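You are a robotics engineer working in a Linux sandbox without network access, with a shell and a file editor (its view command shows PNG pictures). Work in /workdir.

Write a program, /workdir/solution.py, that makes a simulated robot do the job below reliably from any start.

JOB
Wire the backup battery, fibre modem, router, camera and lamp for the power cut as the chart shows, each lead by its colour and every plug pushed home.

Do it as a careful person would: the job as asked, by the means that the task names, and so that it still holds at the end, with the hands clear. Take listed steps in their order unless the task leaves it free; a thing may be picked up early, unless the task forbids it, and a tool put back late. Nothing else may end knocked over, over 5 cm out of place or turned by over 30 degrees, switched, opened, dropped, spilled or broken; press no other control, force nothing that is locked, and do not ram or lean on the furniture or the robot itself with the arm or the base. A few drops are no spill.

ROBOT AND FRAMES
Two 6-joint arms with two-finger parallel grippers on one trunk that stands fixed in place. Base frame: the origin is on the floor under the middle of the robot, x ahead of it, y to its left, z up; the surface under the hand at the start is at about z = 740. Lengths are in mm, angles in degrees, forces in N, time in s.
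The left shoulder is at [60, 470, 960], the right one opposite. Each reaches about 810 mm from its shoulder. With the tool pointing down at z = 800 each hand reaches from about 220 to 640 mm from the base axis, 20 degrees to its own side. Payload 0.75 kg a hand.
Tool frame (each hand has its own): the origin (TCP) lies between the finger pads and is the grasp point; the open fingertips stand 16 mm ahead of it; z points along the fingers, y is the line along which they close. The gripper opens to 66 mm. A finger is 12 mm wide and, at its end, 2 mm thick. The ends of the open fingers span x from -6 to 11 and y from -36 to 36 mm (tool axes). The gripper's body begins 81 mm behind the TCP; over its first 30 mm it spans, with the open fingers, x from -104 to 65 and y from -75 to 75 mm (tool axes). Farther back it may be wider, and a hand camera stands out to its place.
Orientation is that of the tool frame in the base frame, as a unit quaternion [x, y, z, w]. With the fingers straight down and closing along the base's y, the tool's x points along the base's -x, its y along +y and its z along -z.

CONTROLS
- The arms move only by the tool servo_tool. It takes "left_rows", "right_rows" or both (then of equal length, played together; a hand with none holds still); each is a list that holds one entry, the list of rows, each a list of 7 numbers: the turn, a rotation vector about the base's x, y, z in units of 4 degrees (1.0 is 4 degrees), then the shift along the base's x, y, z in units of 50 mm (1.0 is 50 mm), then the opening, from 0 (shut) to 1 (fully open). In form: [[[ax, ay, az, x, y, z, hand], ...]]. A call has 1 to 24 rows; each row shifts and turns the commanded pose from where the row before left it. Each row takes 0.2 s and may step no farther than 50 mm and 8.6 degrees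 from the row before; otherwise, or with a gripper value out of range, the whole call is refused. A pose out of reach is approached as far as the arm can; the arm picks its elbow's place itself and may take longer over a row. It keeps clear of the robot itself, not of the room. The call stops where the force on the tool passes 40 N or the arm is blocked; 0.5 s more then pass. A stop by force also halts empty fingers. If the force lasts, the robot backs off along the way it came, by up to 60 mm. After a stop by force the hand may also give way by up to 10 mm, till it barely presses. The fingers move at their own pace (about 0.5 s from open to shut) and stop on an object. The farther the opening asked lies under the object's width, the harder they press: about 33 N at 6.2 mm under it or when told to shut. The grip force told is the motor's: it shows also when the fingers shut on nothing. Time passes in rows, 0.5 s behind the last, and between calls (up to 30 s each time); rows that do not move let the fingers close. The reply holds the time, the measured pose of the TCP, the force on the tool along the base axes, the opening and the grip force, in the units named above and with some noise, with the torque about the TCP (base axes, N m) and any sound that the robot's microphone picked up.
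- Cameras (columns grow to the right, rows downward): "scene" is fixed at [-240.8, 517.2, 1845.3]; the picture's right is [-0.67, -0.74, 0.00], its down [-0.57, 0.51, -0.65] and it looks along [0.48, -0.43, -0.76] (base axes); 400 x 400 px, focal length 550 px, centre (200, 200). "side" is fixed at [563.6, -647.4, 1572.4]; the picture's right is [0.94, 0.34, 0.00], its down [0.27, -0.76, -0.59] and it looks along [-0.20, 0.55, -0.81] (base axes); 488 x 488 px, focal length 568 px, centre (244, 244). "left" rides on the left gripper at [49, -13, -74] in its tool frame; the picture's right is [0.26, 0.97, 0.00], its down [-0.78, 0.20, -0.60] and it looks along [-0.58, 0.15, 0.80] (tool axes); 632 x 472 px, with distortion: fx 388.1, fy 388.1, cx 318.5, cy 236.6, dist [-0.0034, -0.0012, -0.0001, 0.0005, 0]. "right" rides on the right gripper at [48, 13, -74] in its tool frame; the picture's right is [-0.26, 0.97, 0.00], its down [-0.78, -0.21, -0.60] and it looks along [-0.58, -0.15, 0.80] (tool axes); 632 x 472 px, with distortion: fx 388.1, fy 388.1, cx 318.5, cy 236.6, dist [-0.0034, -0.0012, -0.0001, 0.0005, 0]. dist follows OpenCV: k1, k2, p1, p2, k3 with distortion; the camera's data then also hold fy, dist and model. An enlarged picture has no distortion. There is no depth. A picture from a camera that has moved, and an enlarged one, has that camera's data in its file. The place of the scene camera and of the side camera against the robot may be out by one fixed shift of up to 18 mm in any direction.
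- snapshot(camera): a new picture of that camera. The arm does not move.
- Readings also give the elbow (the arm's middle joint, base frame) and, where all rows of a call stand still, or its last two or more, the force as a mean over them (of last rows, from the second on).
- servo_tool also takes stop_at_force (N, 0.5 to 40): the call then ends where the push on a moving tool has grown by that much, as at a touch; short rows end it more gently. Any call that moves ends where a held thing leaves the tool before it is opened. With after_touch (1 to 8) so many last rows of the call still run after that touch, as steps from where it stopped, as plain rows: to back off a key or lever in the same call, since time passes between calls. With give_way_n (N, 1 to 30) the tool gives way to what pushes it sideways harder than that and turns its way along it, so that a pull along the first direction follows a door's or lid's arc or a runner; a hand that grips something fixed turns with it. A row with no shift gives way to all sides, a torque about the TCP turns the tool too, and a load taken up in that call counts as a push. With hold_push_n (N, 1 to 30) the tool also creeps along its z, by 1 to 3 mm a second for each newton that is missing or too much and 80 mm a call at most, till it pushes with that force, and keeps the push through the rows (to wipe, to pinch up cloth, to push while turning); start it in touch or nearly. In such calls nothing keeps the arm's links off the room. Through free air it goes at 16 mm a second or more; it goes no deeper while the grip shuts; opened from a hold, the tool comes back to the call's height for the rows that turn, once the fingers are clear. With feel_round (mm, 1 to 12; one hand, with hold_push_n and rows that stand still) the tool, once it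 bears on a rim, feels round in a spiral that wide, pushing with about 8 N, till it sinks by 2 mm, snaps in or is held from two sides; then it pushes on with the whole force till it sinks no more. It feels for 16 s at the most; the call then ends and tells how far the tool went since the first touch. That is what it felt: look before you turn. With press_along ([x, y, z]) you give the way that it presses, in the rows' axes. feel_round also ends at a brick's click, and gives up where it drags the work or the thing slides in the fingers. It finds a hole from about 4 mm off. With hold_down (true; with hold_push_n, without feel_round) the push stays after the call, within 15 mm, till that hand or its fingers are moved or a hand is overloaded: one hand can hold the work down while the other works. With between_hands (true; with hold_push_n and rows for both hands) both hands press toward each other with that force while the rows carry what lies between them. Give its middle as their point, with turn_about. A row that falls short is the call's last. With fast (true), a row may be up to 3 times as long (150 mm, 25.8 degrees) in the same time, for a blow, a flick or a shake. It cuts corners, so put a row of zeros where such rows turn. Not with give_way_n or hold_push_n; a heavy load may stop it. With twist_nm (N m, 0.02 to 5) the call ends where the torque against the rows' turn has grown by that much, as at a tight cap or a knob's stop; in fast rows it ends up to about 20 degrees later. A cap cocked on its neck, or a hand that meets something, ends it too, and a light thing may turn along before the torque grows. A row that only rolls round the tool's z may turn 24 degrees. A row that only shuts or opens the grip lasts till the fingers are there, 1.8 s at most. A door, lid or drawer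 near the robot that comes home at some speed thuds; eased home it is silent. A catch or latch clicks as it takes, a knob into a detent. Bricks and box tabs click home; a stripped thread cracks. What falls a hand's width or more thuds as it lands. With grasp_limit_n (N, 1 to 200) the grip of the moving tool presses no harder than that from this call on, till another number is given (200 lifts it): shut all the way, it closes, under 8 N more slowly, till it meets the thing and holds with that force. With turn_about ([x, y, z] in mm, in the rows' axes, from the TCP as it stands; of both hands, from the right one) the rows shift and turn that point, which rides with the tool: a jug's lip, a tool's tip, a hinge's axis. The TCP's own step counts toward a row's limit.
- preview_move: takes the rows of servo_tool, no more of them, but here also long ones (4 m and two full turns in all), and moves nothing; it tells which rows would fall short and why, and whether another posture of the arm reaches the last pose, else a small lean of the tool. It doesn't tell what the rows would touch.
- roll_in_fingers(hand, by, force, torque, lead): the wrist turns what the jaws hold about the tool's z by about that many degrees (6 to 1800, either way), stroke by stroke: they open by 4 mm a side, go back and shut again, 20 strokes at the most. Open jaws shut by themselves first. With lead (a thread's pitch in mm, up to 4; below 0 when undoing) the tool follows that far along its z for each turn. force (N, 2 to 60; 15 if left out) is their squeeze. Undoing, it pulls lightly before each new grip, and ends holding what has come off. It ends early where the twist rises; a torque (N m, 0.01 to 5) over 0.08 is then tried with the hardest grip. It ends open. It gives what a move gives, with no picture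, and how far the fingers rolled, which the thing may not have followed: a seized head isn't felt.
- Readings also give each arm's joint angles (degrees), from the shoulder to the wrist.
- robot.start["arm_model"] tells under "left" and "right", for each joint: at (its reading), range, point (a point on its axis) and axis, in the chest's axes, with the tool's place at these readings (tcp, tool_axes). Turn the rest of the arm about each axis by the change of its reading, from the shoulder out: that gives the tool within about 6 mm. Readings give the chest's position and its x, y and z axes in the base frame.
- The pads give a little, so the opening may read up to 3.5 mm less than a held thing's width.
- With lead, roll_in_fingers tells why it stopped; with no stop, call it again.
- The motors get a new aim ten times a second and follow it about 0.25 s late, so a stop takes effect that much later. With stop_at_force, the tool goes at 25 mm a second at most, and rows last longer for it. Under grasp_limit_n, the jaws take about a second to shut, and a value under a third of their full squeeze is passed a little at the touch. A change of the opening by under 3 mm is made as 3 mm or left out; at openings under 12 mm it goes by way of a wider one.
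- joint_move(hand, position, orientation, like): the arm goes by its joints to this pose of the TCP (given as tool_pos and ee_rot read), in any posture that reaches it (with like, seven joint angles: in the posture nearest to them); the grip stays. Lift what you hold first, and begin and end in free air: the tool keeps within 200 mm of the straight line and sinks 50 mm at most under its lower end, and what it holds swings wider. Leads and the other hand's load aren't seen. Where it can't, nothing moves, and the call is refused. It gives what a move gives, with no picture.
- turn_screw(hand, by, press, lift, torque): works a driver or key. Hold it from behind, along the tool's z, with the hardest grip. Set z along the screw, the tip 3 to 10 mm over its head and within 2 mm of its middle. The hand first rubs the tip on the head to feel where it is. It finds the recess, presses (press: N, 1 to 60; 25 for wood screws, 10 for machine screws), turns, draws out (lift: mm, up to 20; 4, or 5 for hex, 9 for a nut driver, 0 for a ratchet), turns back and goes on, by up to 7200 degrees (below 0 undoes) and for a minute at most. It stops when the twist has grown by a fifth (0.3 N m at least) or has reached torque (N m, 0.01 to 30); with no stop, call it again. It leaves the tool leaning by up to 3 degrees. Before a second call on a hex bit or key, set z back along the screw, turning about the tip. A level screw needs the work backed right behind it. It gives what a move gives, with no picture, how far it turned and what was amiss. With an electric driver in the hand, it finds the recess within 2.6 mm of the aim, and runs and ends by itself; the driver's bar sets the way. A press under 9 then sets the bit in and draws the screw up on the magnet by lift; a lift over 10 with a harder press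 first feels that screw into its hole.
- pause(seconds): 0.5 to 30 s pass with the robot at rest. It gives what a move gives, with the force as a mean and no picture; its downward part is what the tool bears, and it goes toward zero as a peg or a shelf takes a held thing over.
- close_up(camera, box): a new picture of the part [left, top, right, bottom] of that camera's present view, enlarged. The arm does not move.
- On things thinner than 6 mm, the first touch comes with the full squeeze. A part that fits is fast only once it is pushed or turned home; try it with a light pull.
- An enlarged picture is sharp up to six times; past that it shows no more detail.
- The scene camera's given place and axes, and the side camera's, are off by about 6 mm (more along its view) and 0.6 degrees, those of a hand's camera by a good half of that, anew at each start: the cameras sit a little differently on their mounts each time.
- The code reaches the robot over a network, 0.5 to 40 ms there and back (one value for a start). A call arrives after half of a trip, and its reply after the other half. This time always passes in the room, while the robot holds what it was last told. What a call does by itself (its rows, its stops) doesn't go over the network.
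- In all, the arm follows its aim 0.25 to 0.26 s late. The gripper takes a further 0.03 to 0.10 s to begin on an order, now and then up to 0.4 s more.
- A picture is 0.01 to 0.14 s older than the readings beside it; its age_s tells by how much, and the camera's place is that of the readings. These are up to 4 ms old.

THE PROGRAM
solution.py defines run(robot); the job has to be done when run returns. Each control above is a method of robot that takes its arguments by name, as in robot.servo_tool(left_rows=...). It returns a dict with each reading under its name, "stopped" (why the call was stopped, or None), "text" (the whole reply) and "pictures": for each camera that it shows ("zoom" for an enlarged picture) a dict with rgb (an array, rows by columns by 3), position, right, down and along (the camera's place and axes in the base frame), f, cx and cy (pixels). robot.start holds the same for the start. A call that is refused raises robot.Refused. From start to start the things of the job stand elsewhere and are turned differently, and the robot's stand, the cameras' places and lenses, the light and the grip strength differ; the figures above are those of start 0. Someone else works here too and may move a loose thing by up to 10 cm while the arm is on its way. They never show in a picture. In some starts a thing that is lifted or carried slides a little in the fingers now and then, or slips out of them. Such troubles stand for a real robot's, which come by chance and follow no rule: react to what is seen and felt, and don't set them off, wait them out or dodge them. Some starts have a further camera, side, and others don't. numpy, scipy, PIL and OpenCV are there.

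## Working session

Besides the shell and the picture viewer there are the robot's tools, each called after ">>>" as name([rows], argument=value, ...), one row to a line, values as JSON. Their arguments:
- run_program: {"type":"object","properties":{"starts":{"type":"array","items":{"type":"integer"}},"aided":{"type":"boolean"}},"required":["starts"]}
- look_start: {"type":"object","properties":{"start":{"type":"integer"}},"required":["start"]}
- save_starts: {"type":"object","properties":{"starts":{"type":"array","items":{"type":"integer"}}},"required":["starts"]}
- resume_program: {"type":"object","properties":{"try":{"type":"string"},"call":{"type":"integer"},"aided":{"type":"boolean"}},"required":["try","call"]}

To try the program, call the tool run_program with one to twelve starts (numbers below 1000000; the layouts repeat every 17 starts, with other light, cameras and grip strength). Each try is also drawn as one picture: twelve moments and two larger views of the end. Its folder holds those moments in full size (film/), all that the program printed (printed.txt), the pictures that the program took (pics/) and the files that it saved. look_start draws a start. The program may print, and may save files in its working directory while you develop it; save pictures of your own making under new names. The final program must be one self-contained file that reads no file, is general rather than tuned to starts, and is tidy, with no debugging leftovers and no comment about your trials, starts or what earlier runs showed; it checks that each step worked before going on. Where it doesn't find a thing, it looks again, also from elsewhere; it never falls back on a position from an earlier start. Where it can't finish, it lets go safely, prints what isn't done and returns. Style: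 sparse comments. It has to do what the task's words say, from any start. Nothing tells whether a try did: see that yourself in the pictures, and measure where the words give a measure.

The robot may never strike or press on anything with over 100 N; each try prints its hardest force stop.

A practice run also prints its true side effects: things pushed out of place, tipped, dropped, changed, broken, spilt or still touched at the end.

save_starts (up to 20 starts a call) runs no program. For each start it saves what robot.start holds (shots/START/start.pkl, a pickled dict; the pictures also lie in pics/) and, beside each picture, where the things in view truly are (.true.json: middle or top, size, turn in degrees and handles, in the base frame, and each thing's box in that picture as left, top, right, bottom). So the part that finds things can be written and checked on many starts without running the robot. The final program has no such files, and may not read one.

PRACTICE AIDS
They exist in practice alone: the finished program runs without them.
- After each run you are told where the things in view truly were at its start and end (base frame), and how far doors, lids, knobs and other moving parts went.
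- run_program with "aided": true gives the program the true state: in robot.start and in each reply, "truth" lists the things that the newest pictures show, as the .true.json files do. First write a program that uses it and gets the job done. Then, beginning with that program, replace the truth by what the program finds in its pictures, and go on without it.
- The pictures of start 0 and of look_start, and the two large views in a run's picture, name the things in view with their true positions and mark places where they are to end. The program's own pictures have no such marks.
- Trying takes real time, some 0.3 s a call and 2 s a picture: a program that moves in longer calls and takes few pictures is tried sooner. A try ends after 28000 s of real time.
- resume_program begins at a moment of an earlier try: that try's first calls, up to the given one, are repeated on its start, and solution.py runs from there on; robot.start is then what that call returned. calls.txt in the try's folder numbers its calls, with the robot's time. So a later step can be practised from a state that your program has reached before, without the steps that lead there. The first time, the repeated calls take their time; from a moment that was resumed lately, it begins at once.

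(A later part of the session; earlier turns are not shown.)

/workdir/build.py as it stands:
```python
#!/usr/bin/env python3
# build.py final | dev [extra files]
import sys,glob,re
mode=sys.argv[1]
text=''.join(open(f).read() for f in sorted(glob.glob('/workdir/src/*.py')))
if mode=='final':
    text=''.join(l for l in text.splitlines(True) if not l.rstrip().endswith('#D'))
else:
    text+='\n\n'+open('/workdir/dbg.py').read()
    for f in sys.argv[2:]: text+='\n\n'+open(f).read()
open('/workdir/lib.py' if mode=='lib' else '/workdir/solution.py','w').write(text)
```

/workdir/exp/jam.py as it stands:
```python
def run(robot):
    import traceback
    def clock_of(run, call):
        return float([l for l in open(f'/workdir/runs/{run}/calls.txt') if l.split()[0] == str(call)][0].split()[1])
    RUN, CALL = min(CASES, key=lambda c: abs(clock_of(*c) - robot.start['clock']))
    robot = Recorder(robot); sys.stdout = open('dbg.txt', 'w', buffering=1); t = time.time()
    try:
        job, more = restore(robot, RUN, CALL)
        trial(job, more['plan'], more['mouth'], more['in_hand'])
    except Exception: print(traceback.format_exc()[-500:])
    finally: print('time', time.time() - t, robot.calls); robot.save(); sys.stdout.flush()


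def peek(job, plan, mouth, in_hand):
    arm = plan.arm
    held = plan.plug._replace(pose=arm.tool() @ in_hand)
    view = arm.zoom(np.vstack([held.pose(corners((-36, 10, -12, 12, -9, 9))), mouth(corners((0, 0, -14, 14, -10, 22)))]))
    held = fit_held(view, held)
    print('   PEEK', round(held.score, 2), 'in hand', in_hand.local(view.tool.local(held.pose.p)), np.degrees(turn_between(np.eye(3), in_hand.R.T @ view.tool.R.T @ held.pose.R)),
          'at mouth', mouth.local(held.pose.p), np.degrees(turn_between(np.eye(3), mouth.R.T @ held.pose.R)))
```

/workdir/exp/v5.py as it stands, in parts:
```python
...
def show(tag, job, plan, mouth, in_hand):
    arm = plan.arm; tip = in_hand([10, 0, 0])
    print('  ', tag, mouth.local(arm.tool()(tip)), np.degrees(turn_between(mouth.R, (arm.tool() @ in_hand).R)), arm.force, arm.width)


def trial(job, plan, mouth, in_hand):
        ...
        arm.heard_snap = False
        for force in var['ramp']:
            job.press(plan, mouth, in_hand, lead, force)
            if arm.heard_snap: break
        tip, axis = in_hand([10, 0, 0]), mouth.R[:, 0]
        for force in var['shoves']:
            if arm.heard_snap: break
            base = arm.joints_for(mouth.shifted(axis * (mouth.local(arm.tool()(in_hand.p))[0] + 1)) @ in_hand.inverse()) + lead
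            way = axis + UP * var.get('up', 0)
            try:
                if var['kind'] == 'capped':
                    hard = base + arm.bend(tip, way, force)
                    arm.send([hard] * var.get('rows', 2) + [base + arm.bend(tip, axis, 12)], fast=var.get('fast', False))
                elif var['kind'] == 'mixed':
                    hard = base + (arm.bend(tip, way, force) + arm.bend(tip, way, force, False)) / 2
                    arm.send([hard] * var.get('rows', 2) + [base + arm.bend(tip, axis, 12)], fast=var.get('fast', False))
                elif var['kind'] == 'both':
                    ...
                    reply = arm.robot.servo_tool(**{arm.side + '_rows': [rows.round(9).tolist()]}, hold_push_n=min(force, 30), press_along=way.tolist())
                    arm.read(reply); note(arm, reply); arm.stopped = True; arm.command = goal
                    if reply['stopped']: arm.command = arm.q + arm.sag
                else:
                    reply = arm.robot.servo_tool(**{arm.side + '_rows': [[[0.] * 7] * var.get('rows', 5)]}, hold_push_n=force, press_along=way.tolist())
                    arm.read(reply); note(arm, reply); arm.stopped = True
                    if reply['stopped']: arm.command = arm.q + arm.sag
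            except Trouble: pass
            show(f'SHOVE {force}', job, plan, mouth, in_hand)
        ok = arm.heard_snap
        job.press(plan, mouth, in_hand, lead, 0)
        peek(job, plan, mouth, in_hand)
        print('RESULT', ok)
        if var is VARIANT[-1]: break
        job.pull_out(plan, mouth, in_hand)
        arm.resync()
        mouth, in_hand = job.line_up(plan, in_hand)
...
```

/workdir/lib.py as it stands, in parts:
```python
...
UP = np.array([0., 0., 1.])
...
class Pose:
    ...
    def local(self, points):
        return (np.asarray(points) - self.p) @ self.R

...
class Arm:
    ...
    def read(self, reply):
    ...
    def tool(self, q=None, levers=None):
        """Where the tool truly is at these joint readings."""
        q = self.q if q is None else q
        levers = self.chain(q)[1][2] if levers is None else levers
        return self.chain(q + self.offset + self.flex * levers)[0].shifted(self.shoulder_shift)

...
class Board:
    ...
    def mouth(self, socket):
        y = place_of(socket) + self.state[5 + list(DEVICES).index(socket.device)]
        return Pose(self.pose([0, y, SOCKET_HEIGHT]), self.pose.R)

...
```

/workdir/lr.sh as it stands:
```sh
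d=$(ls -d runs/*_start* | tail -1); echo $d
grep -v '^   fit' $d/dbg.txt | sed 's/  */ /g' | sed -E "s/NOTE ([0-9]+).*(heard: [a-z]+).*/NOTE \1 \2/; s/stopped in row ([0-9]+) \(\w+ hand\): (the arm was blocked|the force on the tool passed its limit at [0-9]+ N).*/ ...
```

>>> resume_program(try="046_start77", call=340)

```text
start 77: the program ran to its end; ended at 685 s after 94 calls; force stops 0; side effects: wj black lead b is still touched; picture: runs/058_start77/film.png
truly, at the start (base frame, mm): yellow lead middle [480.0, 76.0, 744.0]; yellow plug middle [443.0, 257.0, 746.0], turned 8.0 degrees; yellow plug middle [518.0, -105.0, 746.0], turned -169.0 degrees; white lead middle [424.0, -137.0, 743.0]; white plug middle [422.0, 65.0, 745.0], turned 0.0 degrees; white plug middle [424.0, -336.0, 744.0], turned -180.0 degrees; black lead middle [490.0, 30.0, 743.0]; black plug middle [503.0, 231.0, 746.0], turned 1.0 degrees; black plug middle [468.0, -171.0, 746.0], turned -175.0 degrees; green lead middle [357.0, -31.0, 743.0]; green plug middle [357.0, 195.0, 745.0], turned -2.0 degrees; green plug middle [364.0, -255.0, 744.0], turned -179.0 degrees; red lead middle [356.0, 118.0, 743.0]; red plug middle [299.0, 359.0, 746.0], turned 11.0 degrees; red plug middle [406.0, -125.0, 746.0], turned -174.0 degrees; blue lead middle [309.0, -120.0, 743.0]
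truly, at the end (base frame, mm): yellow lead middle [436.0, 275.0, 761.0]; yellow plug middle [529.0, 348.0, 780.0], turned -91.0 degrees; yellow plug middle [528.0, 211.0, 780.0], turned -90.0 degrees; white lead middle [424.0, -137.0, 743.0]; white plug middle [422.0, 65.0, 745.0], turned -1.0 degrees; white plug middle [424.0, -337.0, 744.0], turned -180.0 degrees; black lead middle [428.0, 72.0, 763.0]; black plug middle [528.0, -12.0, 780.0], turned -90.0 degrees; black plug middle [527.0, 165.0, 781.0], turned -87.0 degrees; green lead middle [350.0, -32.0, 743.0]; green plug middle [356.0, 192.0, 745.0], turned -9.0 degrees; green plug middle [364.0, -255.0, 744.0], turned -179.0 degrees; red lead middle [356.0, 118.0, 743.0]; red plug middle [299.0, 359.0, 746.0], turned 11.0 degrees; red plug middle [406.0, -125.0, 746.0], turned -174.0 degrees; blue lead middle [306.0, -119.0, 743.0]
```

```bash
cd /workdir; sh lr.sh
```

```text
runs/058_start77
Socket(device='ROUTER', label='12V', y=0, kind='barrel', colour='black') left (12, 25, 0, 0.7, 0, 3)
VAR {'kind': 'capped', 'ramp': (3, 5, 7, 9, 12, 14), 'shoves': (18, 21, 24, 27, 30, 33, 36, 40), 'up': -0.4}
 settled 0.43333078415191983 [-2.26 -0.36 0.24] [-0.06 0.05 0.3 ]
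 push 12 [5.73 0.01 0.34] [ 0.14 0.21 -0.65] [-18.1 3.7 1.6] 10.5
 SHOVE 18 [ 6.69 -0.1 0.35] [ 0.11 0.2 -0.5 ] [-12.4 -1.4 1.4] 10.5
 SHOVE 21 [ 7.47 -0.05 0.37] [ 0.12 0.15 -0.62] [-21.1 4.3 3.4] 10.5
 SHOVE 24 [ 7.94 -0.07 0.31] [ 0.14 0.08 -0.63] [-14.1 -1. 5.7] 10.5
 NOTE 361 heard: snap
 SHOVE 27 [10.72 0.34 -0. ] [ 0.08 0.09 -0.77] [-15.7 2.4 -2.4] 10.5
 push 0 [10.64 0.24 -0.05] [ 0.08 0.18 -0.63] [-3.8 2.4 -0.4] 10.5
 PEEK 0.58 in hand [-0.11 -0.02 0.08] [-0.06 -0.04 -0.19] at mouth [0.53 0.34 0.06] [ 0.02 0.14 -0.82]
RESULT True
 NOTE 371 heard: pop
 held 1.0 [0.25 0.06 2.17] [ 0.23 -8.69 -0.08]
 socket [-0. 0.5 -0.51] 10.5
VAR {'kind': 'capped', 'ramp': (3, 5, 7, 9, 12, 14), 'shoves': (18, 21, 24, 27, 30, 33, 36, 40), 'up': -0.15}
 settled 0.24883255852529276 [-1.91 -0.1 -0.23] [ 0.04 0.06 -0.38]
 push 12 [ 5.85 -0.69 0.34] [ 0.12 -0.07 -0.29] [-18.8 2.2 -0.3] 10.5
 SHOVE 18 [ 6.63 -0.36 0.26] [ 0.37 0.11 -0.23] [-21.6 5. 0.7] 10.5
 SHOVE 21 [ 7.26 -0.61 0.22] [ 0.43 -0.03 -0.24] [-16.6 1.6 2.1] 10.5
 SHOVE 24 [ 7.31 -0.64 0.18] [ 0.49 0.06 -0.58] [-20.9 4. 2.5] 10.5
 SHOVE 27 [ 8.01 -0.72 0.1 ] [ 0.53 0.03 -0.57] [-20.3 3.3 3.6] 10.5
 NOTE 396 heard: snap
 SHOVE 30 [11.01 -0.75 0.01] [ 0.49 -0.4 -0.69] [-15.1 2.7 -1.2] 10.5
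 push 0 [11.05 -0.71 -0.1 ] [ 0.07 -0.14 -0.1 ] [-7.5 5.9 1.2] 10.5
 PEEK 0.61 in hand [-0.22 -0.08 0.01] [ 0.02 0.17 -0.4 ] at mouth [ 0.83 -0.77 -0.11] [ 0.09 0.03 -0.5 ]
RESULT True
 NOTE 405 heard: pop
 held 1.0 [ 0.13 -0.08 2.68] [ 0.27 -10.96 -0.36]
 socket [ 0. 0.01 -0.12] 10.5
VAR {'kind': 'capped', 'ramp': (3, 5, 7, 9, 12, 14), 'shoves': (18, 21, 24, 27, 30, 33, 36, 40), 'up': -0.28}
 settled 0.3001440155825818 [-1.72 -0.3 -0.03] [0.04 0.47 0.08]
 push 12 [ 5.23 -0.37 0.29] [-0.05 -0.09 -0.26] [-20.6 4. 0. ] 10.5
 SHOVE 18 [ 6.05 -0.04 0.21] [-0.01 -0.17 -0.29] [-21.6 4.2 0.1] 10.5
 SHOVE 21 [ 6.31 -0.19 0.26] [ 0.04 -0.25 -0.38] [-20.6 3.7 1.7] 10.5
 SHOVE 24 [ 6.59 -0.18 0.17] [ 0.01 -0.29 -0.38] [-13.8 -0.7 3.4] 10.5
 SHOVE 27 [ 7.55 -0.25 -0.33] [-0.09 -0.54 -0.5 ] [-8.4 -3.7 2.1] 10.5
 SHOVE 30 [ 7.88 -0.28 -0.31] [ 0. -0.59 -0.62] [-14.3 -0.8 2.1] 10.5
 SHOVE 33 [ 7.95 -0.3 -0.35] [ 0.12 -0.48 -0.97] [-16.7 0.9 1.7] 10.5
 NOTE 432 heard: snap
 SHOVE 36 [12.03 -0.28 -0.67] [ 0. -1.2 -0.96] [-11.2 -1.7 -3.1] 10.5
 push 0 [11.89 -0.36 -0.88] [ 0. -0.39 -0.41] [-9.2 5.3 -1.4] 10.5
 PEEK 0.67 in hand [-0.94 0.05 0.13] [-0.03 -0.22 -0.07] at mouth [ 0.95 -0.23 -0.82] [-0.03 -0.61 -0.48]
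RESULT True
time 138.09761691093445 434
```

>>> resume_program(try="046_start69", call=325)

```text
start 69: the program ran to its end; ended at 605 s after 33 calls; force stops 0; side effects: wj red lead a is still touched; picture: runs/059_start69/film.png
truly, at the start (base frame, mm): yellow lead middle [426.0, 21.0, 743.0]; yellow plug middle [397.0, 203.0, 746.0], turned 9.0 degrees; yellow plug middle [454.0, -162.0, 746.0], turned -171.0 degrees; white lead middle [375.0, -182.0, 743.0]; white plug middle [379.0, 20.0, 745.0], turned -1.0 degrees; white plug middle [370.0, -382.0, 744.0], turned 179.0 degrees; black lead middle [333.0, -37.0, 743.0]; black plug middle [308.0, 165.0, 746.0], turned 7.0 degrees; black plug middle [355.0, -239.0, 746.0], turned -173.0 degrees; green lead middle [325.0, -175.0, 743.0]; green plug middle [341.0, 50.0, 745.0], turned -8.0 degrees; green plug middle [319.0, -399.0, 744.0], turned 179.0 degrees; red lead middle [381.0, 77.0, 743.0]; red plug middle [349.0, 323.0, 746.0], turned 7.0 degrees; red plug middle [411.0, -170.0, 746.0], turned -173.0 degrees; blue lead middle [288.0, 14.0, 743.0]
truly, at the end (base frame, mm): yellow lead middle [387.0, 229.0, 761.0]; yellow plug middle [479.0, 298.0, 780.0], turned -90.0 degrees; yellow plug middle [479.0, 161.0, 780.0], turned -90.0 degrees; white lead middle [375.0, -183.0, 743.0]; white plug middle [378.0, 19.0, 745.0], turned -1.0 degrees; white plug middle [369.0, -383.0, 744.0], turned 179.0 degrees; black lead middle [333.0, -37.0, 743.0]; black plug middle [308.0, 164.0, 746.0], turned 5.0 degrees; black plug middle [356.0, -239.0, 746.0], turned -173.0 degrees; green lead middle [326.0, -175.0, 743.0]; green plug middle [341.0, 51.0, 745.0], turned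 -5.0 degrees; green plug middle [319.0, -399.0, 744.0], turned 179.0 degrees; red lead middle [348.0, -25.0, 758.0]; red plug middle [398.0, 3.0, 798.0], turned -92.0 degrees; red plug middle [353.0, 122.0, 746.0], turned -149.0 degrees; blue lead middle [288.0, 14.0, 743.0]
```

```bash
cd /workdir; sh lr.sh
```

```text
runs/059_start69
Socket(device='BACKUP', label='9V', y=69, kind='barrel', colour='red') right (12, 25, 0, 0.7, 0, 6)
VAR {'kind': 'capped', 'ramp': (3, 5, 7, 9, 12, 14), 'shoves': (18, 21, 24, 27, 30, 33, 36, 40), 'up': -0.4}
 settled 0.27526504486153436 [-1.92 0.22 0.17] [0.29 0.24 0.49]
 push 12 [ 4.49 1.04 -0.41] [ 0.1 -0.33 0.26] [-15.1 -2.3 -1.5] 10.5
 SHOVE 18 [ 6.56 0.8 -0.3 ] [-0.1 -0.42 0.14] [-20. -6.6 1. ] 10.5
 SHOVE 21 [ 7.27 0.77 -0.64] [-0.47 -0.42 0.59] [-19.8 -7.8 1.5] 10.5
 SHOVE 24 [ 7.58 0.72 -0.65] [-0.44 -0.36 0.39] [-23.5 -11. 0.3] 10.5
 NOTE 346 heard: snap
 SHOVE 27 [11.73 0.82 -0.69] [ 0.14 -0.75 0.5 ] [-11.8 3.4 0. ] 10.5
 push 0 [11.67 0.24 -0.76] [-0.27 -0.28 0.04] [ -8.8 -11.2 -0.1] 10.5
 PEEK 0.93 in hand [-0.92 -0.07 0.54] [ 0.07 -1.56 -0.11] at mouth [ 0.74 0.16 -0.28] [-0.2 -1.84 -0.07]
RESULT True
 NOTE 355 heard: pop
 held 0.97 [-0.76 -0.1 2.65] [-0.02 -9.92 -0.23]
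Traceback (most recent call last):
 File "solution.py", line 1893, in run
 trial(job, more['plan'], more['mouth'], more['in_hand'])
 ~~~~~^^^^^^^^^^^^^^^^^^^^^^^^^^^^^^^^^^^^^^^^^^^^^^^^^^^
 File "solution.py", line 1961, in trial
 mouth, in_hand = job.line_up(plan, in_hand)
 ~~~~~~~~~~~^^^^^^^^^^^^^^^
 File "solution.py", line 1561, in line_up
 raise Trouble(f'the {held.colour} plug has slipped')
<run_path>.Trouble: the red plug has slipped

time 53.52883267402649 358
```

>>> resume_program(try="033_start58", call=264)

```text
start 58: the program ran to its end; ended at 487 s after 37 calls; force stops 1, the hardest at 40 N; side effects: wj red lead a is still touched; picture: runs/060_start58/film.png
truly, at the start (base frame, mm): yellow lead middle [419.0, 41.0, 743.0]; yellow plug middle [415.0, 225.0, 746.0], turned 1.0 degrees; yellow plug middle [422.0, -144.0, 746.0], turned -179.0 degrees; white lead middle [334.0, -65.0, 745.0]; white plug middle [383.0, 131.0, 745.0], turned -16.0 degrees; white plug middle [285.0, -258.0, 744.0], turned 167.0 degrees; black lead middle [347.0, 25.0, 745.0]; black plug middle [333.0, 227.0, 746.0], turned 4.0 degrees; black plug middle [361.0, -178.0, 746.0], turned -176.0 degrees; green lead middle [335.0, -205.0, 743.0]; green plug middle [312.0, 16.0, 745.0], turned -6.0 degrees; green plug middle [327.0, -423.0, 744.0], turned 165.0 degrees; red lead middle [377.0, -74.0, 743.0]; red plug middle [322.0, 167.0, 746.0], turned 8.0 degrees; red plug middle [427.0, -318.0, 746.0], turned -167.0 degrees; blue lead middle [266.0, -74.0, 743.0]
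truly, at the end (base frame, mm): yellow lead middle [385.0, 229.0, 766.0]; yellow plug middle [479.0, 298.0, 780.0], turned -90.0 degrees; yellow plug middle [479.0, 161.0, 780.0], turned -90.0 degrees; white lead middle [331.0, -72.0, 744.0]; white plug middle [381.0, 123.0, 745.0], turned -16.0 degrees; white plug middle [285.0, -267.0, 744.0], turned 169.0 degrees; black lead middle [342.0, 25.0, 744.0]; black plug middle [337.0, 228.0, 746.0], turned 4.0 degrees; black plug middle [362.0, -177.0, 746.0], turned -171.0 degrees; green lead middle [335.0, -205.0, 743.0]; green plug middle [311.0, 17.0, 745.0], turned -4.0 degrees; green plug middle [327.0, -424.0, 744.0], turned 164.0 degrees; red lead middle [300.0, -33.0, 757.0]; red plug middle [400.0, -1.0, 787.0], turned -90.0 degrees; red plug middle [288.0, 143.0, 746.0], turned -7.0 degrees; blue lead middle [265.0, -74.0, 743.0]
```

```bash
cd /workdir; sh lr.sh
```

```text
runs/060_start58
Socket(device='BACKUP', label='9V', y=69, kind='barrel', colour='red') right (12, 25, -10, 0.7, 0, 6)
VAR {'kind': 'capped', 'ramp': (3, 5, 7, 9, 12, 14), 'shoves': (18, 21, 24, 27, 30, 33, 36, 40), 'up': -0.4}
 settled 0.5925536559971729 [-1.36 0.45 0.38] [ 0.12 0.01 -0.11]
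 push 12 [ 3.58 -0.32 -0.85] [-0.48 0.23 0.74] [-17. -4. 0.5] 10.3
 SHOVE 18 [ 4.8 -0.24 -0.81] [-0.29 0.13 0.76] [-17.6 -3.5 1.3] 10.3
 SHOVE 21 [ 5.01 -0.13 -0.74] [-0.39 0.16 0.86] [-19.8 -7.5 -1.2] 10.3
 SHOVE 24 [ 5.35 -0.18 -1.28] [-0.37 0.27 0.76] [-20.7 -8.1 -0.7] 10.3
 SHOVE 27 [ 6.03 0.01 -2.47] [-0.58 0.28 0.68] [-13.9 3.6 1.6] 10.8
 SHOVE 30 [ 6.13 0.25 -2.69] [-0.65 0.27 1.04] [-15. 1.6 1.8] 10.8
 SHOVE 33 [ 6.24 0.15 -2.68] [-0.58 0.28 0.89] [-17. -3.3 0.9] 10.8
 SHOVE 36 [ 6.72 0.25 -2.67] [-0.41 0.2 0.72] [-10.6 6.8 1.8] 10.8
 NOTE 289 475.6 row 3 the force on the tool passed its limit at 40 N
 SHOVE 40 [ 7.15 1.18 -2.27] [-1.04 0.16 2.3 ] [-1.2 -1.8 0.9] 10.8
 push 0 [ 6.85 0.03 -2. ] [-0.47 0.09 0.51] [-3.7 -5.8 -1.6] 10.8
 PEEK 0.99 in hand [-1.16 -0.03 2.21] [ -0.26 -10.69 0.64] at mouth [-4.3 -0.08 0.23] [ -0.69 -10.6 1.19]
RESULT False
 resync [-0.17 0.1 -1.84 0.85 0.52 -1.02] [-0.03 -0.34 -0.95 -0.02 0.27 -0.13] [ 0.03 0.94 0.05 0.02 -0.27 0.13]
 held 1.0 [-1.18 -0.17 2.72] [ -0.36 -12.69 0.06]
Traceback (most recent call last):
 File "solution.py", line 1893, in run
 trial(job, more['plan'], more['mouth'], more['in_hand'])
 ~~~~~^^^^^^^^^^^^^^^^^^^^^^^^^^^^^^^^^^^^^^^^^^^^^^^^^^^
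 File "solution.py", line 1961, in trial
 mouth, in_hand = job.line_up(plan, in_hand)
 ~~~~~~~~~~~^^^^^^^^^^^^^^^
 File "solution.py", line 1561, in line_up
 raise Trouble(f'the {held.colour} plug has slipped')
<run_path>.Trouble: the red plug has slipped

time 70.79436707496643 301
```

```bash
cd /workdir; python3 - <<'E'
s=open('exp/v5.py').read()
s=s.replace("way = axis + UP * var.get('up', 0)","up = np.clip(var.get('up', 0) - var.get('k', 0) * mouth.local(arm.tool()(tip))[2], -.4, .25); way = axis + UP * up")
s=s.replace("show(f'SHOVE {force}'","show(f'SHOVE {force} {up:.2f}'")
open('exp/v5.py','w').write(s)
E
cat > exp/variants.txt <<'E'
[dict(kind='capped', ramp=(3,5,7,9,12,14), shoves=(18,21,24,27,30,33,36,40), up=-.15, k=.25)]
E
./build.py dev exp/jam.py exp/v5.py
```

```text
(no output)
```

>>> resume_program(try="033_start58", call=264)

```text
start 58: the program ran to its end; ended at 475 s after 25 calls; force stops 1, the hardest at 40 N; side effects: wj red lead a is still touched; picture: runs/061_start58/film.png
truly, at the start (base frame, mm): yellow lead middle [419.0, 41.0, 743.0]; yellow plug middle [415.0, 225.0, 746.0], turned 1.0 degrees; yellow plug middle [422.0, -144.0, 746.0], turned -179.0 degrees; white lead middle [334.0, -65.0, 745.0]; white plug middle [383.0, 131.0, 745.0], turned -16.0 degrees; white plug middle [285.0, -258.0, 744.0], turned 167.0 degrees; black lead middle [347.0, 25.0, 745.0]; black plug middle [333.0, 227.0, 746.0], turned 4.0 degrees; black plug middle [361.0, -178.0, 746.0], turned -176.0 degrees; green lead middle [335.0, -205.0, 743.0]; green plug middle [312.0, 16.0, 745.0], turned -6.0 degrees; green plug middle [327.0, -423.0, 744.0], turned 165.0 degrees; red lead middle [377.0, -74.0, 743.0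]; red plug middle [322.0, 167.0, 746.0], turned 8.0 degrees; red plug middle [427.0, -318.0, 746.0], turned -167.0 degrees; blue lead middle [266.0, -74.0, 743.0]
truly, at the end (base frame, mm): yellow lead middle [385.0, 229.0, 766.0]; yellow plug middle [479.0, 298.0, 780.0], turned -90.0 degrees; yellow plug middle [479.0, 161.0, 780.0], turned -90.0 degrees; white lead middle [331.0, -72.0, 744.0]; white plug middle [381.0, 123.0, 745.0], turned -16.0 degrees; white plug middle [285.0, -267.0, 744.0], turned 169.0 degrees; black lead middle [342.0, 25.0, 744.0]; black plug middle [337.0, 228.0, 746.0], turned 4.0 degrees; black plug middle [362.0, -177.0, 746.0], turned -171.0 degrees; green lead middle [335.0, -205.0, 743.0]; green plug middle [311.0, 17.0, 745.0], turned -4.0 degrees; green plug middle [327.0, -424.0, 744.0], turned 164.0 degrees; red lead middle [325.0, -32.0, 755.0]; red plug middle [478.0, -16.0, 780.0], turned -91.0 degrees; red plug middle [291.0, 143.0, 746.0], turned -7.0 degrees; blue lead middle [266.0, -74.0, 743.0]
```

```bash
cd /workdir; sh lr.sh
```

```text
runs/061_start58
Socket(device='BACKUP', label='9V', y=69, kind='barrel', colour='red') right (12, 25, -10, 0.7, 0, 6)
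VAR {'kind': 'capped', 'ramp': (3, 5, 7, 9, 12, 14), 'shoves': (18, 21, 24, 27, 30, 33, 36, 40), 'up': -0.15, 'k': 0.25}
 settled 0.37029718771813314 [-1.59 0.1 0.36] [ 0.08 0.3 -0.2 ]
 push 12 [ 4.02 -0.26 -0.72] [-0.34 -0.24 0.49] [-18.3 -4.4 -0.1] 10.5
 SHOVE 18 0.07 [ 4.87 -0.3 -0.77] [-0.38 -0.34 0.63] [-18. -4.2 -1.5] 10.3
 SHOVE 21 0.04 [ 5.38 -0.38 -0.97] [-0.42 -0.33 0.62] [-14.1 2.7 2.1] 10.3
 SHOVE 24 0.09 [ 5.85 -0.35 -0.87] [-0.57 -0.32 0.77] [-21.7 -11.5 1.4] 10.3
 NOTE 285 471.0 row 3 the force on the tool passed its limit at 40 N
 SHOVE 27 0.07 [6.7 1.12 1.64] [-0.72 -0.58 1.1 ] [-2.5 -3.8 0.5] 10.5
 SHOVE 30 -0.40 [ 9.11 -0.08 0.29] [-0.1 -0.58 0.46] [-11.6 4.1 0. ] 10.5
 NOTE 287 heard: snap
 SHOVE 33 -0.22 [11.14 -0.21 0.7 ] [-0.29 -0.62 0.63] [-15.2 -3.2 -1.3] 10.3
 push 0 [10.92 0.02 0.87] [-0.02 0.04 -0.04] [ -7.6 -10.2 1.9] 10.3
 PEEK 1.0 in hand [-0.85 0.07 0.04] [-0.11 -2.02 0.37] at mouth [0.07 0.1 0.91] [-0.13 -1.98 0.33]
RESULT True
time 47.204795598983765 289
```

>>> resume_program(try="046_start69", call=325)

```text
start 69: the program ran to its end; ended at 594 s after 23 calls; force stops 0; side effects: wj red lead a is still touched; picture: runs/062_start69/film.png
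truly, at the start (base frame, mm): yellow lead middle [426.0, 21.0, 743.0]; yellow plug middle [397.0, 203.0, 746.0], turned 9.0 degrees; yellow plug middle [454.0, -162.0, 746.0], turned -171.0 degrees; white lead middle [375.0, -182.0, 743.0]; white plug middle [379.0, 20.0, 745.0], turned -1.0 degrees; white plug middle [370.0, -382.0, 744.0], turned 179.0 degrees; black lead middle [333.0, -37.0, 743.0]; black plug middle [308.0, 165.0, 746.0], turned 7.0 degrees; black plug middle [355.0, -239.0, 746.0], turned -173.0 degrees; green lead middle [325.0, -175.0, 743.0]; green plug middle [341.0, 50.0, 745.0], turned -8.0 degrees; green plug middle [319.0, -399.0, 744.0], turned 179.0 degrees; red lead middle [381.0, 77.0, 743.0]; red plug middle [349.0, 323.0, 746.0], turned 7.0 degrees; red plug middle [411.0, -170.0, 746.0], turned -173.0 degrees; blue lead middle [288.0, 14.0, 743.0]
truly, at the end (base frame, mm): yellow lead middle [387.0, 229.0, 761.0]; yellow plug middle [479.0, 298.0, 780.0], turned -90.0 degrees; yellow plug middle [479.0, 161.0, 780.0], turned -90.0 degrees; white lead middle [375.0, -183.0, 743.0]; white plug middle [378.0, 19.0, 745.0], turned -1.0 degrees; white plug middle [369.0, -383.0, 744.0], turned 179.0 degrees; black lead middle [333.0, -37.0, 743.0]; black plug middle [308.0, 164.0, 746.0], turned 5.0 degrees; black plug middle [356.0, -239.0, 746.0], turned -173.0 degrees; green lead middle [326.0, -175.0, 743.0]; green plug middle [341.0, 51.0, 745.0], turned -5.0 degrees; green plug middle [319.0, -399.0, 744.0], turned 179.0 degrees; red lead middle [374.0, -22.0, 763.0]; red plug middle [478.0, -16.0, 781.0], turned -90.0 degrees; red plug middle [356.0, 124.0, 746.0], turned -149.0 degrees; blue lead middle [288.0, 14.0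, 743.0]
```

```bash
cd /workdir; sh lr.sh
```

```text
runs/062_start69
Socket(device='BACKUP', label='9V', y=69, kind='barrel', colour='red') right (12, 25, 0, 0.7, 0, 6)
VAR {'kind': 'capped', 'ramp': (3, 5, 7, 9, 12, 14), 'shoves': (18, 21, 24, 27, 30, 33, 36, 40), 'up': -0.15, 'k': 0.25}
 settled 0.692293010874115 [-1.87 -0.24 -0.65] [0.17 0.25 0.37]
 push 12 [5.57 0.92 0.34] [-0.04 0.07 0.51] [-21. -9.3 0.1] 10.5
 SHOVE 18 -0.24 [6.49 1.06 0.24] [-0.08 0.07 0.48] [-21.1 -8.4 0.8] 10.5
 SHOVE 21 -0.21 [6.78 1.11 0.14] [0.14 0.08 0.07] [-16.2 -2.3 4.6] 10.5
 SHOVE 24 -0.18 [ 7.36 0.84 -0.16] [-0.11 0.04 0.38] [-20.4 -6.3 2.5] 10.5
 NOTE 346 heard: snap
 SHOVE 27 -0.11 [11.27 0.76 0.22] [ 0.17 -0.53 0.53] [-15.4 -3.6 -0.5] 10.5
 push 0 [11.3 0.2 0.03] [-0.06 0.07 -0.1 ] [-7.1 -9.2 2.9] 10.5
 PEEK 1.0 in hand [-0.56 0.12 0.61] [ 0.07 -1.38 0.51] at mouth [0.74 0.34 0.65] [ 0. -1.31 0.41]
RESULT True
time 43.96328616142273 348
```

```bash
cd /workdir; python3 - <<'E'
import re,glob,numpy as np
S=[]
for f in sorted(glob.glob('runs/046_start*/dbg.txt')):
    L=open(f).read().split('\n'); n=0
    for i,l in enumerate(L):
        if l.startswith('PLAN'): plan=l; n=0
        if l.startswith('   grip'): g=l
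        if l.startswith('   held'):
            n+=1; s=float(l.split()[1])
            if n==1: S.append(s)
            if n==1 and (s<.7 or 'slipped' in L[i+1]): print(f[14:16],re.sub(r'Socket\(device=|label=|y=.*colour=','',plan)[:90],g,re.sub(' +',' ',l),L[i+1][:12])
print(np.percentile(S,[1,5,10,25,50]))
E
python3 sm.py -a 046 | cut -c1-210 | grep -v "^$" | head -120
```

```text
69 PLAN 155 'ROUTER', 'WAN', 'yellow') 34 left (9, 25, 0, 0.7, 0, 3) None    grip 12.9 14  held 0.99 [-1.38 -0.26 1.24] [-0.28 -2.55 -0.98] TROUBLE 171 
73 PLAN 355 'ROUTER', 'WAN', 'yellow') 13 left (9, 25, 0, 0.7, 0, 3) None    grip 12.9 14  held 0.33 [-0.03 -0.01 2. ] [ 0.27 -9.45 -0.61] TROUBLE 373 
75 PLAN 142 'ROUTER', 'WAN', 'yellow') 2 left (12, 25, 0, 0.7, 0, 6) None    grip 12.8 14  held 0.93 [-0.84 -0.56 2.41] [ 0.29 -12.13 -1. ] TROUBLE 158 
75 PLAN 185 'ROUTER', 'WAN', 'yellow') 10 left (9, 30, 0, 0.7, 0, 6) None    grip 12.8 14  held 0.57 [-0.18 -0.54 -0.61] [ 0.62 -7.08 -0.06]    socket [-
75 PLAN 797 'BACKUP', 'USB B', 'green') 17 right (12, 10, 0, 0.7, 0, 6) [-180.   55.    5.] [    grip 10.4 12  held 0.42 [-3.47 -0.47 -2.54] [0.11 9.99 0.37]    socket [-
76 PLAN 260 'CAMERA', '5V', 'white') 2 right (12, 25, 0, 0.7, 0, 6) None    grip 11.9 13  held 0.92 [-0.54 0.25 1.97] [ -0.05 -10.6 1.56] TROUBLE 276 
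[0.5145 0.8315 0.873  0.9375 0.98  ]
== 046_start66 w~wwyyr~rrb~bbg~g~ggB~BB t2301 calls 1115 gaps -1.4..0.7
   88 BAC whi c7 r 12,10,-15;6 LAY i100 p100 g15.9
   135 CAM whi c2 r 12,25,0;6 i88 p89 g11.8 h79 s1.0 s1.0 s0.6* F14 x6.6
   207 BAC whi c2 r 12,25,0;6 i87 p92 g15.9 h100 s0.2* F16 x7.9
   263 FIB yel c2 l 12,25,0;6 i84 p95 g12.7 h97 s0.6* F12 x12.8
   318 ROU yel c2 l 12,25,0;6 i91 p91 g12.9 h97 s1.1 s0.4* F12 x12.6
   380 BAC red c7 r 12,10,0;6 LAY i96 p97 g10.5
   426 FIB red c2 l 12,25,0;6 i96 p100 g10.4 h100 s0.4* F29 x9.7
   488 BAC red c4 r 12,25,0;6 i99 p99 g10.4 h96 s0.3* F41 x12.9 RESYNC
   560 BAC bla c35 r 5,30,0;3 LAY i57 p61 g10.4
   607 ROU bla c7 l 12,20,0;6 i67 p94 g10.4 h100 s0.5* F18 x9.9
   664 BAC bla c8 r 12,25,0;6 i59 p71 g10.7 h98 s0.8* F18 x11.4
   722 LAM gre c50 r 12,10,0;6 LAY i92 p96 g11.8
   769 BAC gre c9 r 5,30,0;6 LAY i88 p100 g15.9
   817 BAC gre c2 r 12,25,0;6 i88 p100 g15.9 h100 s0.7* F12 x9.3
   872 LAM gre c19 r 12,30,0;6 i95 p100 g12.0 h96 s1.5 s0.8* F12 x7.3
   936 ROU blu c15 r 12,30,15;6 LAY i100 p100 g12.7
   983 CAM blu c40 r 16,25,0;6 i91 p100 g12.7 h100 s1.2 s0.7* F12 x13.0
   1045 ROU blu c7 l 12,25,0;6 i94 p100 g12.7 h99 s1.6 s0.9* F12 x11.2
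== 046_start67 bb'by~yy'yr~rrw~wwg~g~ggB~BB t2408 calls 1143 gaps -1.3..1.5
   86 BAC bla c2 r 12,25,0;6 i71 p77 g10.8 h100 s0.7* F16 x11.5
   142 ROU bla c21 l 30,30,-15,0.3,0,6 RELAY i71 p82 g4.7
   182 ROU bla c2 l 12,25,0;6 i67 p92 g10.8 h100 s0.9 s0.5* F18 x10.3
   248 FIB yel c22 l 12,10,0;6 LAY i84 p100 g13.0
   296 FIB yel c2 l 12,25,0;6 i88 p99 g13.0 h97 s0.4* F14 x12.3
   353 ROU yel c78 l 31,20,-40,0.3,0,3 RELAY i75 ROLL 88 45
   355 ROU yel c31 l 12,25,0;6 i67 p72 g13.0 h99 s0.0* F14 x11.8
   410 BAC red c17 r 12,10,0;6 LAY i89 p100 g10.8
   457 BAC red c35 r 12,25,0;3 i86 p100 g10.8 h100 s0.6* F37 x12.4 RESYNC
   526 FIB red c2 l 12,25,0;6 i98 p100 g10.4 h95 s0.6* F33 x10.6
   590 BAC whi c46 r 42,30,-15,0,0,6 LAY i87 p66 g2.5 DRAWN
   645 BAC whi c2 r 12,25,0;6 i77 p100 g15.8 h94 s0.8* F20 x9.9
   704 CAM whi c3 r 12,25,0;6 i80 p98 g11.9 h84 s0.4* F12 x7.3
   759 LAM gre c53 r 12,30,0;6 LAY i85 p99 g11.9
   807 BAC gre c7 r 12,10,0;6 LAY i75 p97 g15.8
   854 BAC gre c26 r 12,25,0;6 i79 p100 g15.8 h99 s0.4* F16 x9.3
   911 LAM gre c15 r 12,40,0;6 i83 p100 g11.9 h96 s1.0 s0.1* F16 x6.4
   978 CAM blu c12 r 12,10,0;6 LAY i79 p94 g13.0
   1025 CAM blu c2 r 12,25,0;6 i77 p100 g13.0 h100 s0.5* F14 x13.5
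   1081 ROU blu c8 l 12,30,0;6 i89 p100 g13.0 h94 s0.3* F14 x13.3
== 046_start68 yyww'wb~bb^bb'bg~g'ggBBrr t2183 calls 1137 gaps -0.6..1.4
   83 FIB yel c2 l 12,25,0;6 i76 p98 g12.9 h92 s0.2* F14 x13.3
   139 ROU yel c25 l 9,25,0;3 i81 p97 g13.0 h99 s0.1* F14 x11.1
   196 BAC whi c7 r 12,35,0;6 i83 p100 g15.9 h100 s0.7* F12 x8.6
   251 CAM whi c11 r 12,30,15;6 RELAY i82 p99 g11.8
   289 CAM whi c2 r 12,25,0;6 i84 p100 g12.0 h100 s0.4* F12 x5.8
   356 BAC bla c16 r 12,10,0;6 LAY i56 p66 g10.7
   402 ROU bla c6 l 12,20,0;6 i68 p97 g10.5 h98 s0.6* F25 x10.2
   461 ROU bla c35 l 12,25,0;6 UNPLUG i68 p68 g10.4 heard: pop pull-22 sh0.0 sh0.0 sh0.0 None:ROUTER12VNone
   522 BAC bla c5 r 12,25,0;6 i68 p67 g10.7 h100 s0.7* F29 x9.5 RESYNC
   589 ROU bla c24 l 42,10,0,0,0,3 RELAY i68 p53 g2.0
   626 ROU bla c2 l 12,25,0;6 i91 p86 g10.7 h98 s0.7* F18 x10.4
   683 BAC gre c14 r 42,10,0,0,0,6 LAY i89 p100 g2.0
   731 BAC gre c31 r 31,30,-40,0.3,0,3 RELAY i90 ROLL -89 45 p100 g4.4
   771 BAC gre c2 r 12,25,0;6 i82 p100 g15.9 h98 s0.1* F16 x9.0
   828 LAM gre c12 r 12,35,0;6 i88 p99 g12.0 h78 s0.5* F12 x8.6
   883 ROU blu c2 l 12,25,0;6 i78 p100 g12.7 h81 s0.7* F20 x12.6
   943 CAM blu c2 r 12,25,0;6 i77 p100 g12.7 h94 s0.2* F20 x15.4
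   1002 BAC red c2 r 12,25,0;6 i94 p98 g10.5 h100 s0.5* F12 x10.7
   1056 FIB red c6 l 12,20,0;6 i84 p100 g10.4 h84 s1.0 s0.3* F37 x11.7
== 046_start69 yy'yyr~rrr'rrr^rrw~wwb~bbg~g~ggB~BB t3572 calls 1749 gaps -1.6..1.2
   86 FIB yel c2 l 12,25,0;6 i77 p93 g12.9 h99 s0.9 s0.8* F14 x12.4
   152 ROU yel c75 l 31,30,30,0.3,0,3 RELAY i81 ROLL 83 -45
   155 ROU yel c34 l 9,25,0;3 i41 p82 g12.9 h99 !! 171 the yellow plug has slipped
   199 ROU yel c3 l 12,30,0;6 i87 p90 g12.9 h99 s1.2 s0.4* F12 x13.5
   261 BAC red c30 r 12,30,0;6 LAY i94 p99 g10.5
   309 BAC red c2 r 12,25,0;6 i97 p100 g10.5 h100 s0.6 F45 x14.5 pull-13 h49 s0.3 F33 x13.7 pull-19 h100 !! 401 the red plug has slipped
    RESYNC sh0.0 sh0.0 sh0.0 None:BACKUP9VNone
   433 FIB red c5 l 12,25,0;6 i96 p100 g10.2 h98 s0.4* F18 x8.8
   490 BAC red c30 r 12,10,0,4.3,0,6 RELAY i95 p100 g10.2
   527 BAC red c9 r 9,30,0;6 i95 p100 g10.5 h100 s0.3 F45 x13.4 pull-22 h23 s0.5 F33 x13.4 pull-7 h31 s0.8 F16 x13.2 pull-16 h40 s0.8 F37 x13.0 pull-4 h30 s0.7 F3 x13.1 pull-7 h30 s0.8 F3 x13.3 pull-7 !! 712 th
    RESYNC sh0.0 sh0.0 sh0.0 None:BACKUP9VNone
   744 BAC red c9 l 12,35,0;6 i100 p100 g10.5 h100 s1.3 s1.2 s1.3 F45 x15.6 pull-13 h17 !! 816 the red plug has slipped
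    RESYNC sh0.0 sh0.0 sh0.0 None:BACKUP9VNone
   847 FIB red c45 l 12,25,0;6 UNPLUG i0 p0 g10.5 heard: pop pull-19 sh0.0 sh0.0 sh0.0 None:FIBRE9VNone
   904 FIB red c2 l 12,25,0;6 i86 p100 g10.5 h100 s0.6* F33 x9.9
   968 BAC red c14 r 12,40,0;6 i96 p100 g10.5 h80 s0.3* F16 x10.4
   1025 BAC whi c19 r 12,10,0,4.3,0,6 LAY i86 p100 g15.6
   1075 BAC whi c2 r 12,25,0;6 i85 p100 g15.6 h100 s0.2* F12 x9.1
   1130 CAM whi c2 r 12,25,0;6 i92 p99 g11.9 h96 s0.7* F9 x6.8
   1184 BAC bla c52 r 30,30,0,0.3,0,6 LAY i59 p77 g5.8 DRAWN
   1235 BAC bla c12 r 12,25,0;6 i65 p83 g10.5 h100 s1.0 s0.9 s1.1* F25 x11.3 RESYNC
   1312 ROU bla c2 l 12,25,0;6 i88 p100 g10.5 h100 s0.4* F41 x10.7 RESYNC
   1382 LAM gre c66 r 12,10,0;6 LAY i89 p100 g11.9
   1429 BAC gre c21 r 12,10,0;6 LAY i88 p100 g15.6
   1476 BAC gre c18 r 12,25,0;3 i90 p100 g15.6 h100 s0.6* F12 x9.5
   1531 LAM gre c11 r 12,30,0;6 i93 p100 g11.9 h91 s0.4* F9 x7.3
   1585 ROU blu c62 l 18,10,0;6 LAY i87 p100 g12.9
   1632 ROU blu c4 l 12,25,0;6 i83 p100 g12.9 h97 s0.7* F12 x13.2
   1686 CAM blu c2 r 12,25,0;6 i84 p100 g12.9 h100 s0.7* F14 x13.7
== 046_start70 w~wwy~yyg~ggB~BBb~bbr~rr t2193 calls 1065 gaps -1.2..1.2
   87 BAC whi c23 r 42,10,-15,0,0,6 LAY i100 p94 g2.5
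   137 BAC whi c2 r 12,25,0;6 i82 p91 g15.9 h93 s0.3* F14 x9.8
   195 CAM whi c2 r 12,25,0;6 i82 p92 g11.8 h100 s0.5* F9 x6.4
   248 FIB yel c5 l 12,10,0;6 LAY i85 p95 g12.8
   296 ROU yel c2 l 12,25,0;6 i85 p81 g12.8 h97 s0.9 s0.2* F12 x12.0
   359 FIB yel c2 l 12,25,0;6 i90 p100 g12.8 h99 s0.2* F14 x13.5
   414 BAC gre c19 r 12,30,0,4.3,0,6 LAY i97 p100 g15.8
   463 BAC gre c4 r 12,25,0;6 i83 p100 g15.9 h100 s0.4* F14 x9.7
   521 LAM gre c13 r 12,30,0;6 i89 p100 g11.8 h85 s0.7* F9 x6.4
   574 ROU blu c90 l 12,10,0,4.3,0,3 LAY i86 p95 g12.8
   621 ROU blu c10 l 12,25,0;6 i82 p100 g12.9 h100 s0.8* F12 x14.1
   675 CAM blu c2 r 12,25,0;6 i78 p100 g12.8 h100 s0.2* F14 x13.7
   732 BAC bla c16 r 18,10,0;3 LAY i56 p67 g10.7
   786 BAC bla c5 r 12,25,0;6 i40 p75 g10.7 h100 s0.1* F16 x9.5
   842 ROU bla c2 l 12,25,0;6 i85 p90 g10.7 h100 s0.4* F12 x10.2
   896 BAC red c9 r 12,10,0;6 LAY i95 p100 g10.5
   943 BAC red c2 r 12,25,0;6 i88 p100 g10.3 h98 s0.3* F18 x10.7
   1000 FIB red c2 l 12,25,0;6 i97 p100 g10.3 h89 s0.6* F20 x10.0
== 046_start71 y~yyb~bbg~ggw~w~wwr~r~rrw^wwBB t2642 calls 1309 gaps -1.1..0.8
   82 FIB yel c22 l 12,30,-15;3 LAY i75 p93 g13.0
   131 FIB yel c2 l 12,25,0;6 i82 p95 g12.8 h97 s0.7* F14 x12.6
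   188 ROU yel c2 l 12,25,0;6 i84 p83 g12.8 h97 s0.9* F20 x13.3
   246 BAC bla c14 r 18,10,0;6 LAY i64 p92 g10.4
   293 BAC bla c5 r 12,25,0;6 i76 p90 g10.4 h100 s0.2* F25 x10.5
   353 ROU bla c2 l 12,25,0;6 i92 p88 g10.7 h100 s0.8* F37 x11.2 RESYNC
   420 BAC gre c12 r 12,10,-15;6 LAY i83 p91 g16.8
   467 BAC gre c2 r 12,25,0;6 i86 p100 g15.8 h100 s1.0 s0.6* F18 x9.6
   533 LAM gre c13 r 12,30,0;6 i82 p100 g11.8 h93 s0.3* F18 x7.1
   594 BAC whi c19 r 12,30,-15;6 LAY i75 p72 g16.5 !! 606 the right arm was held up: stopped in row 4 (right hand): 
```

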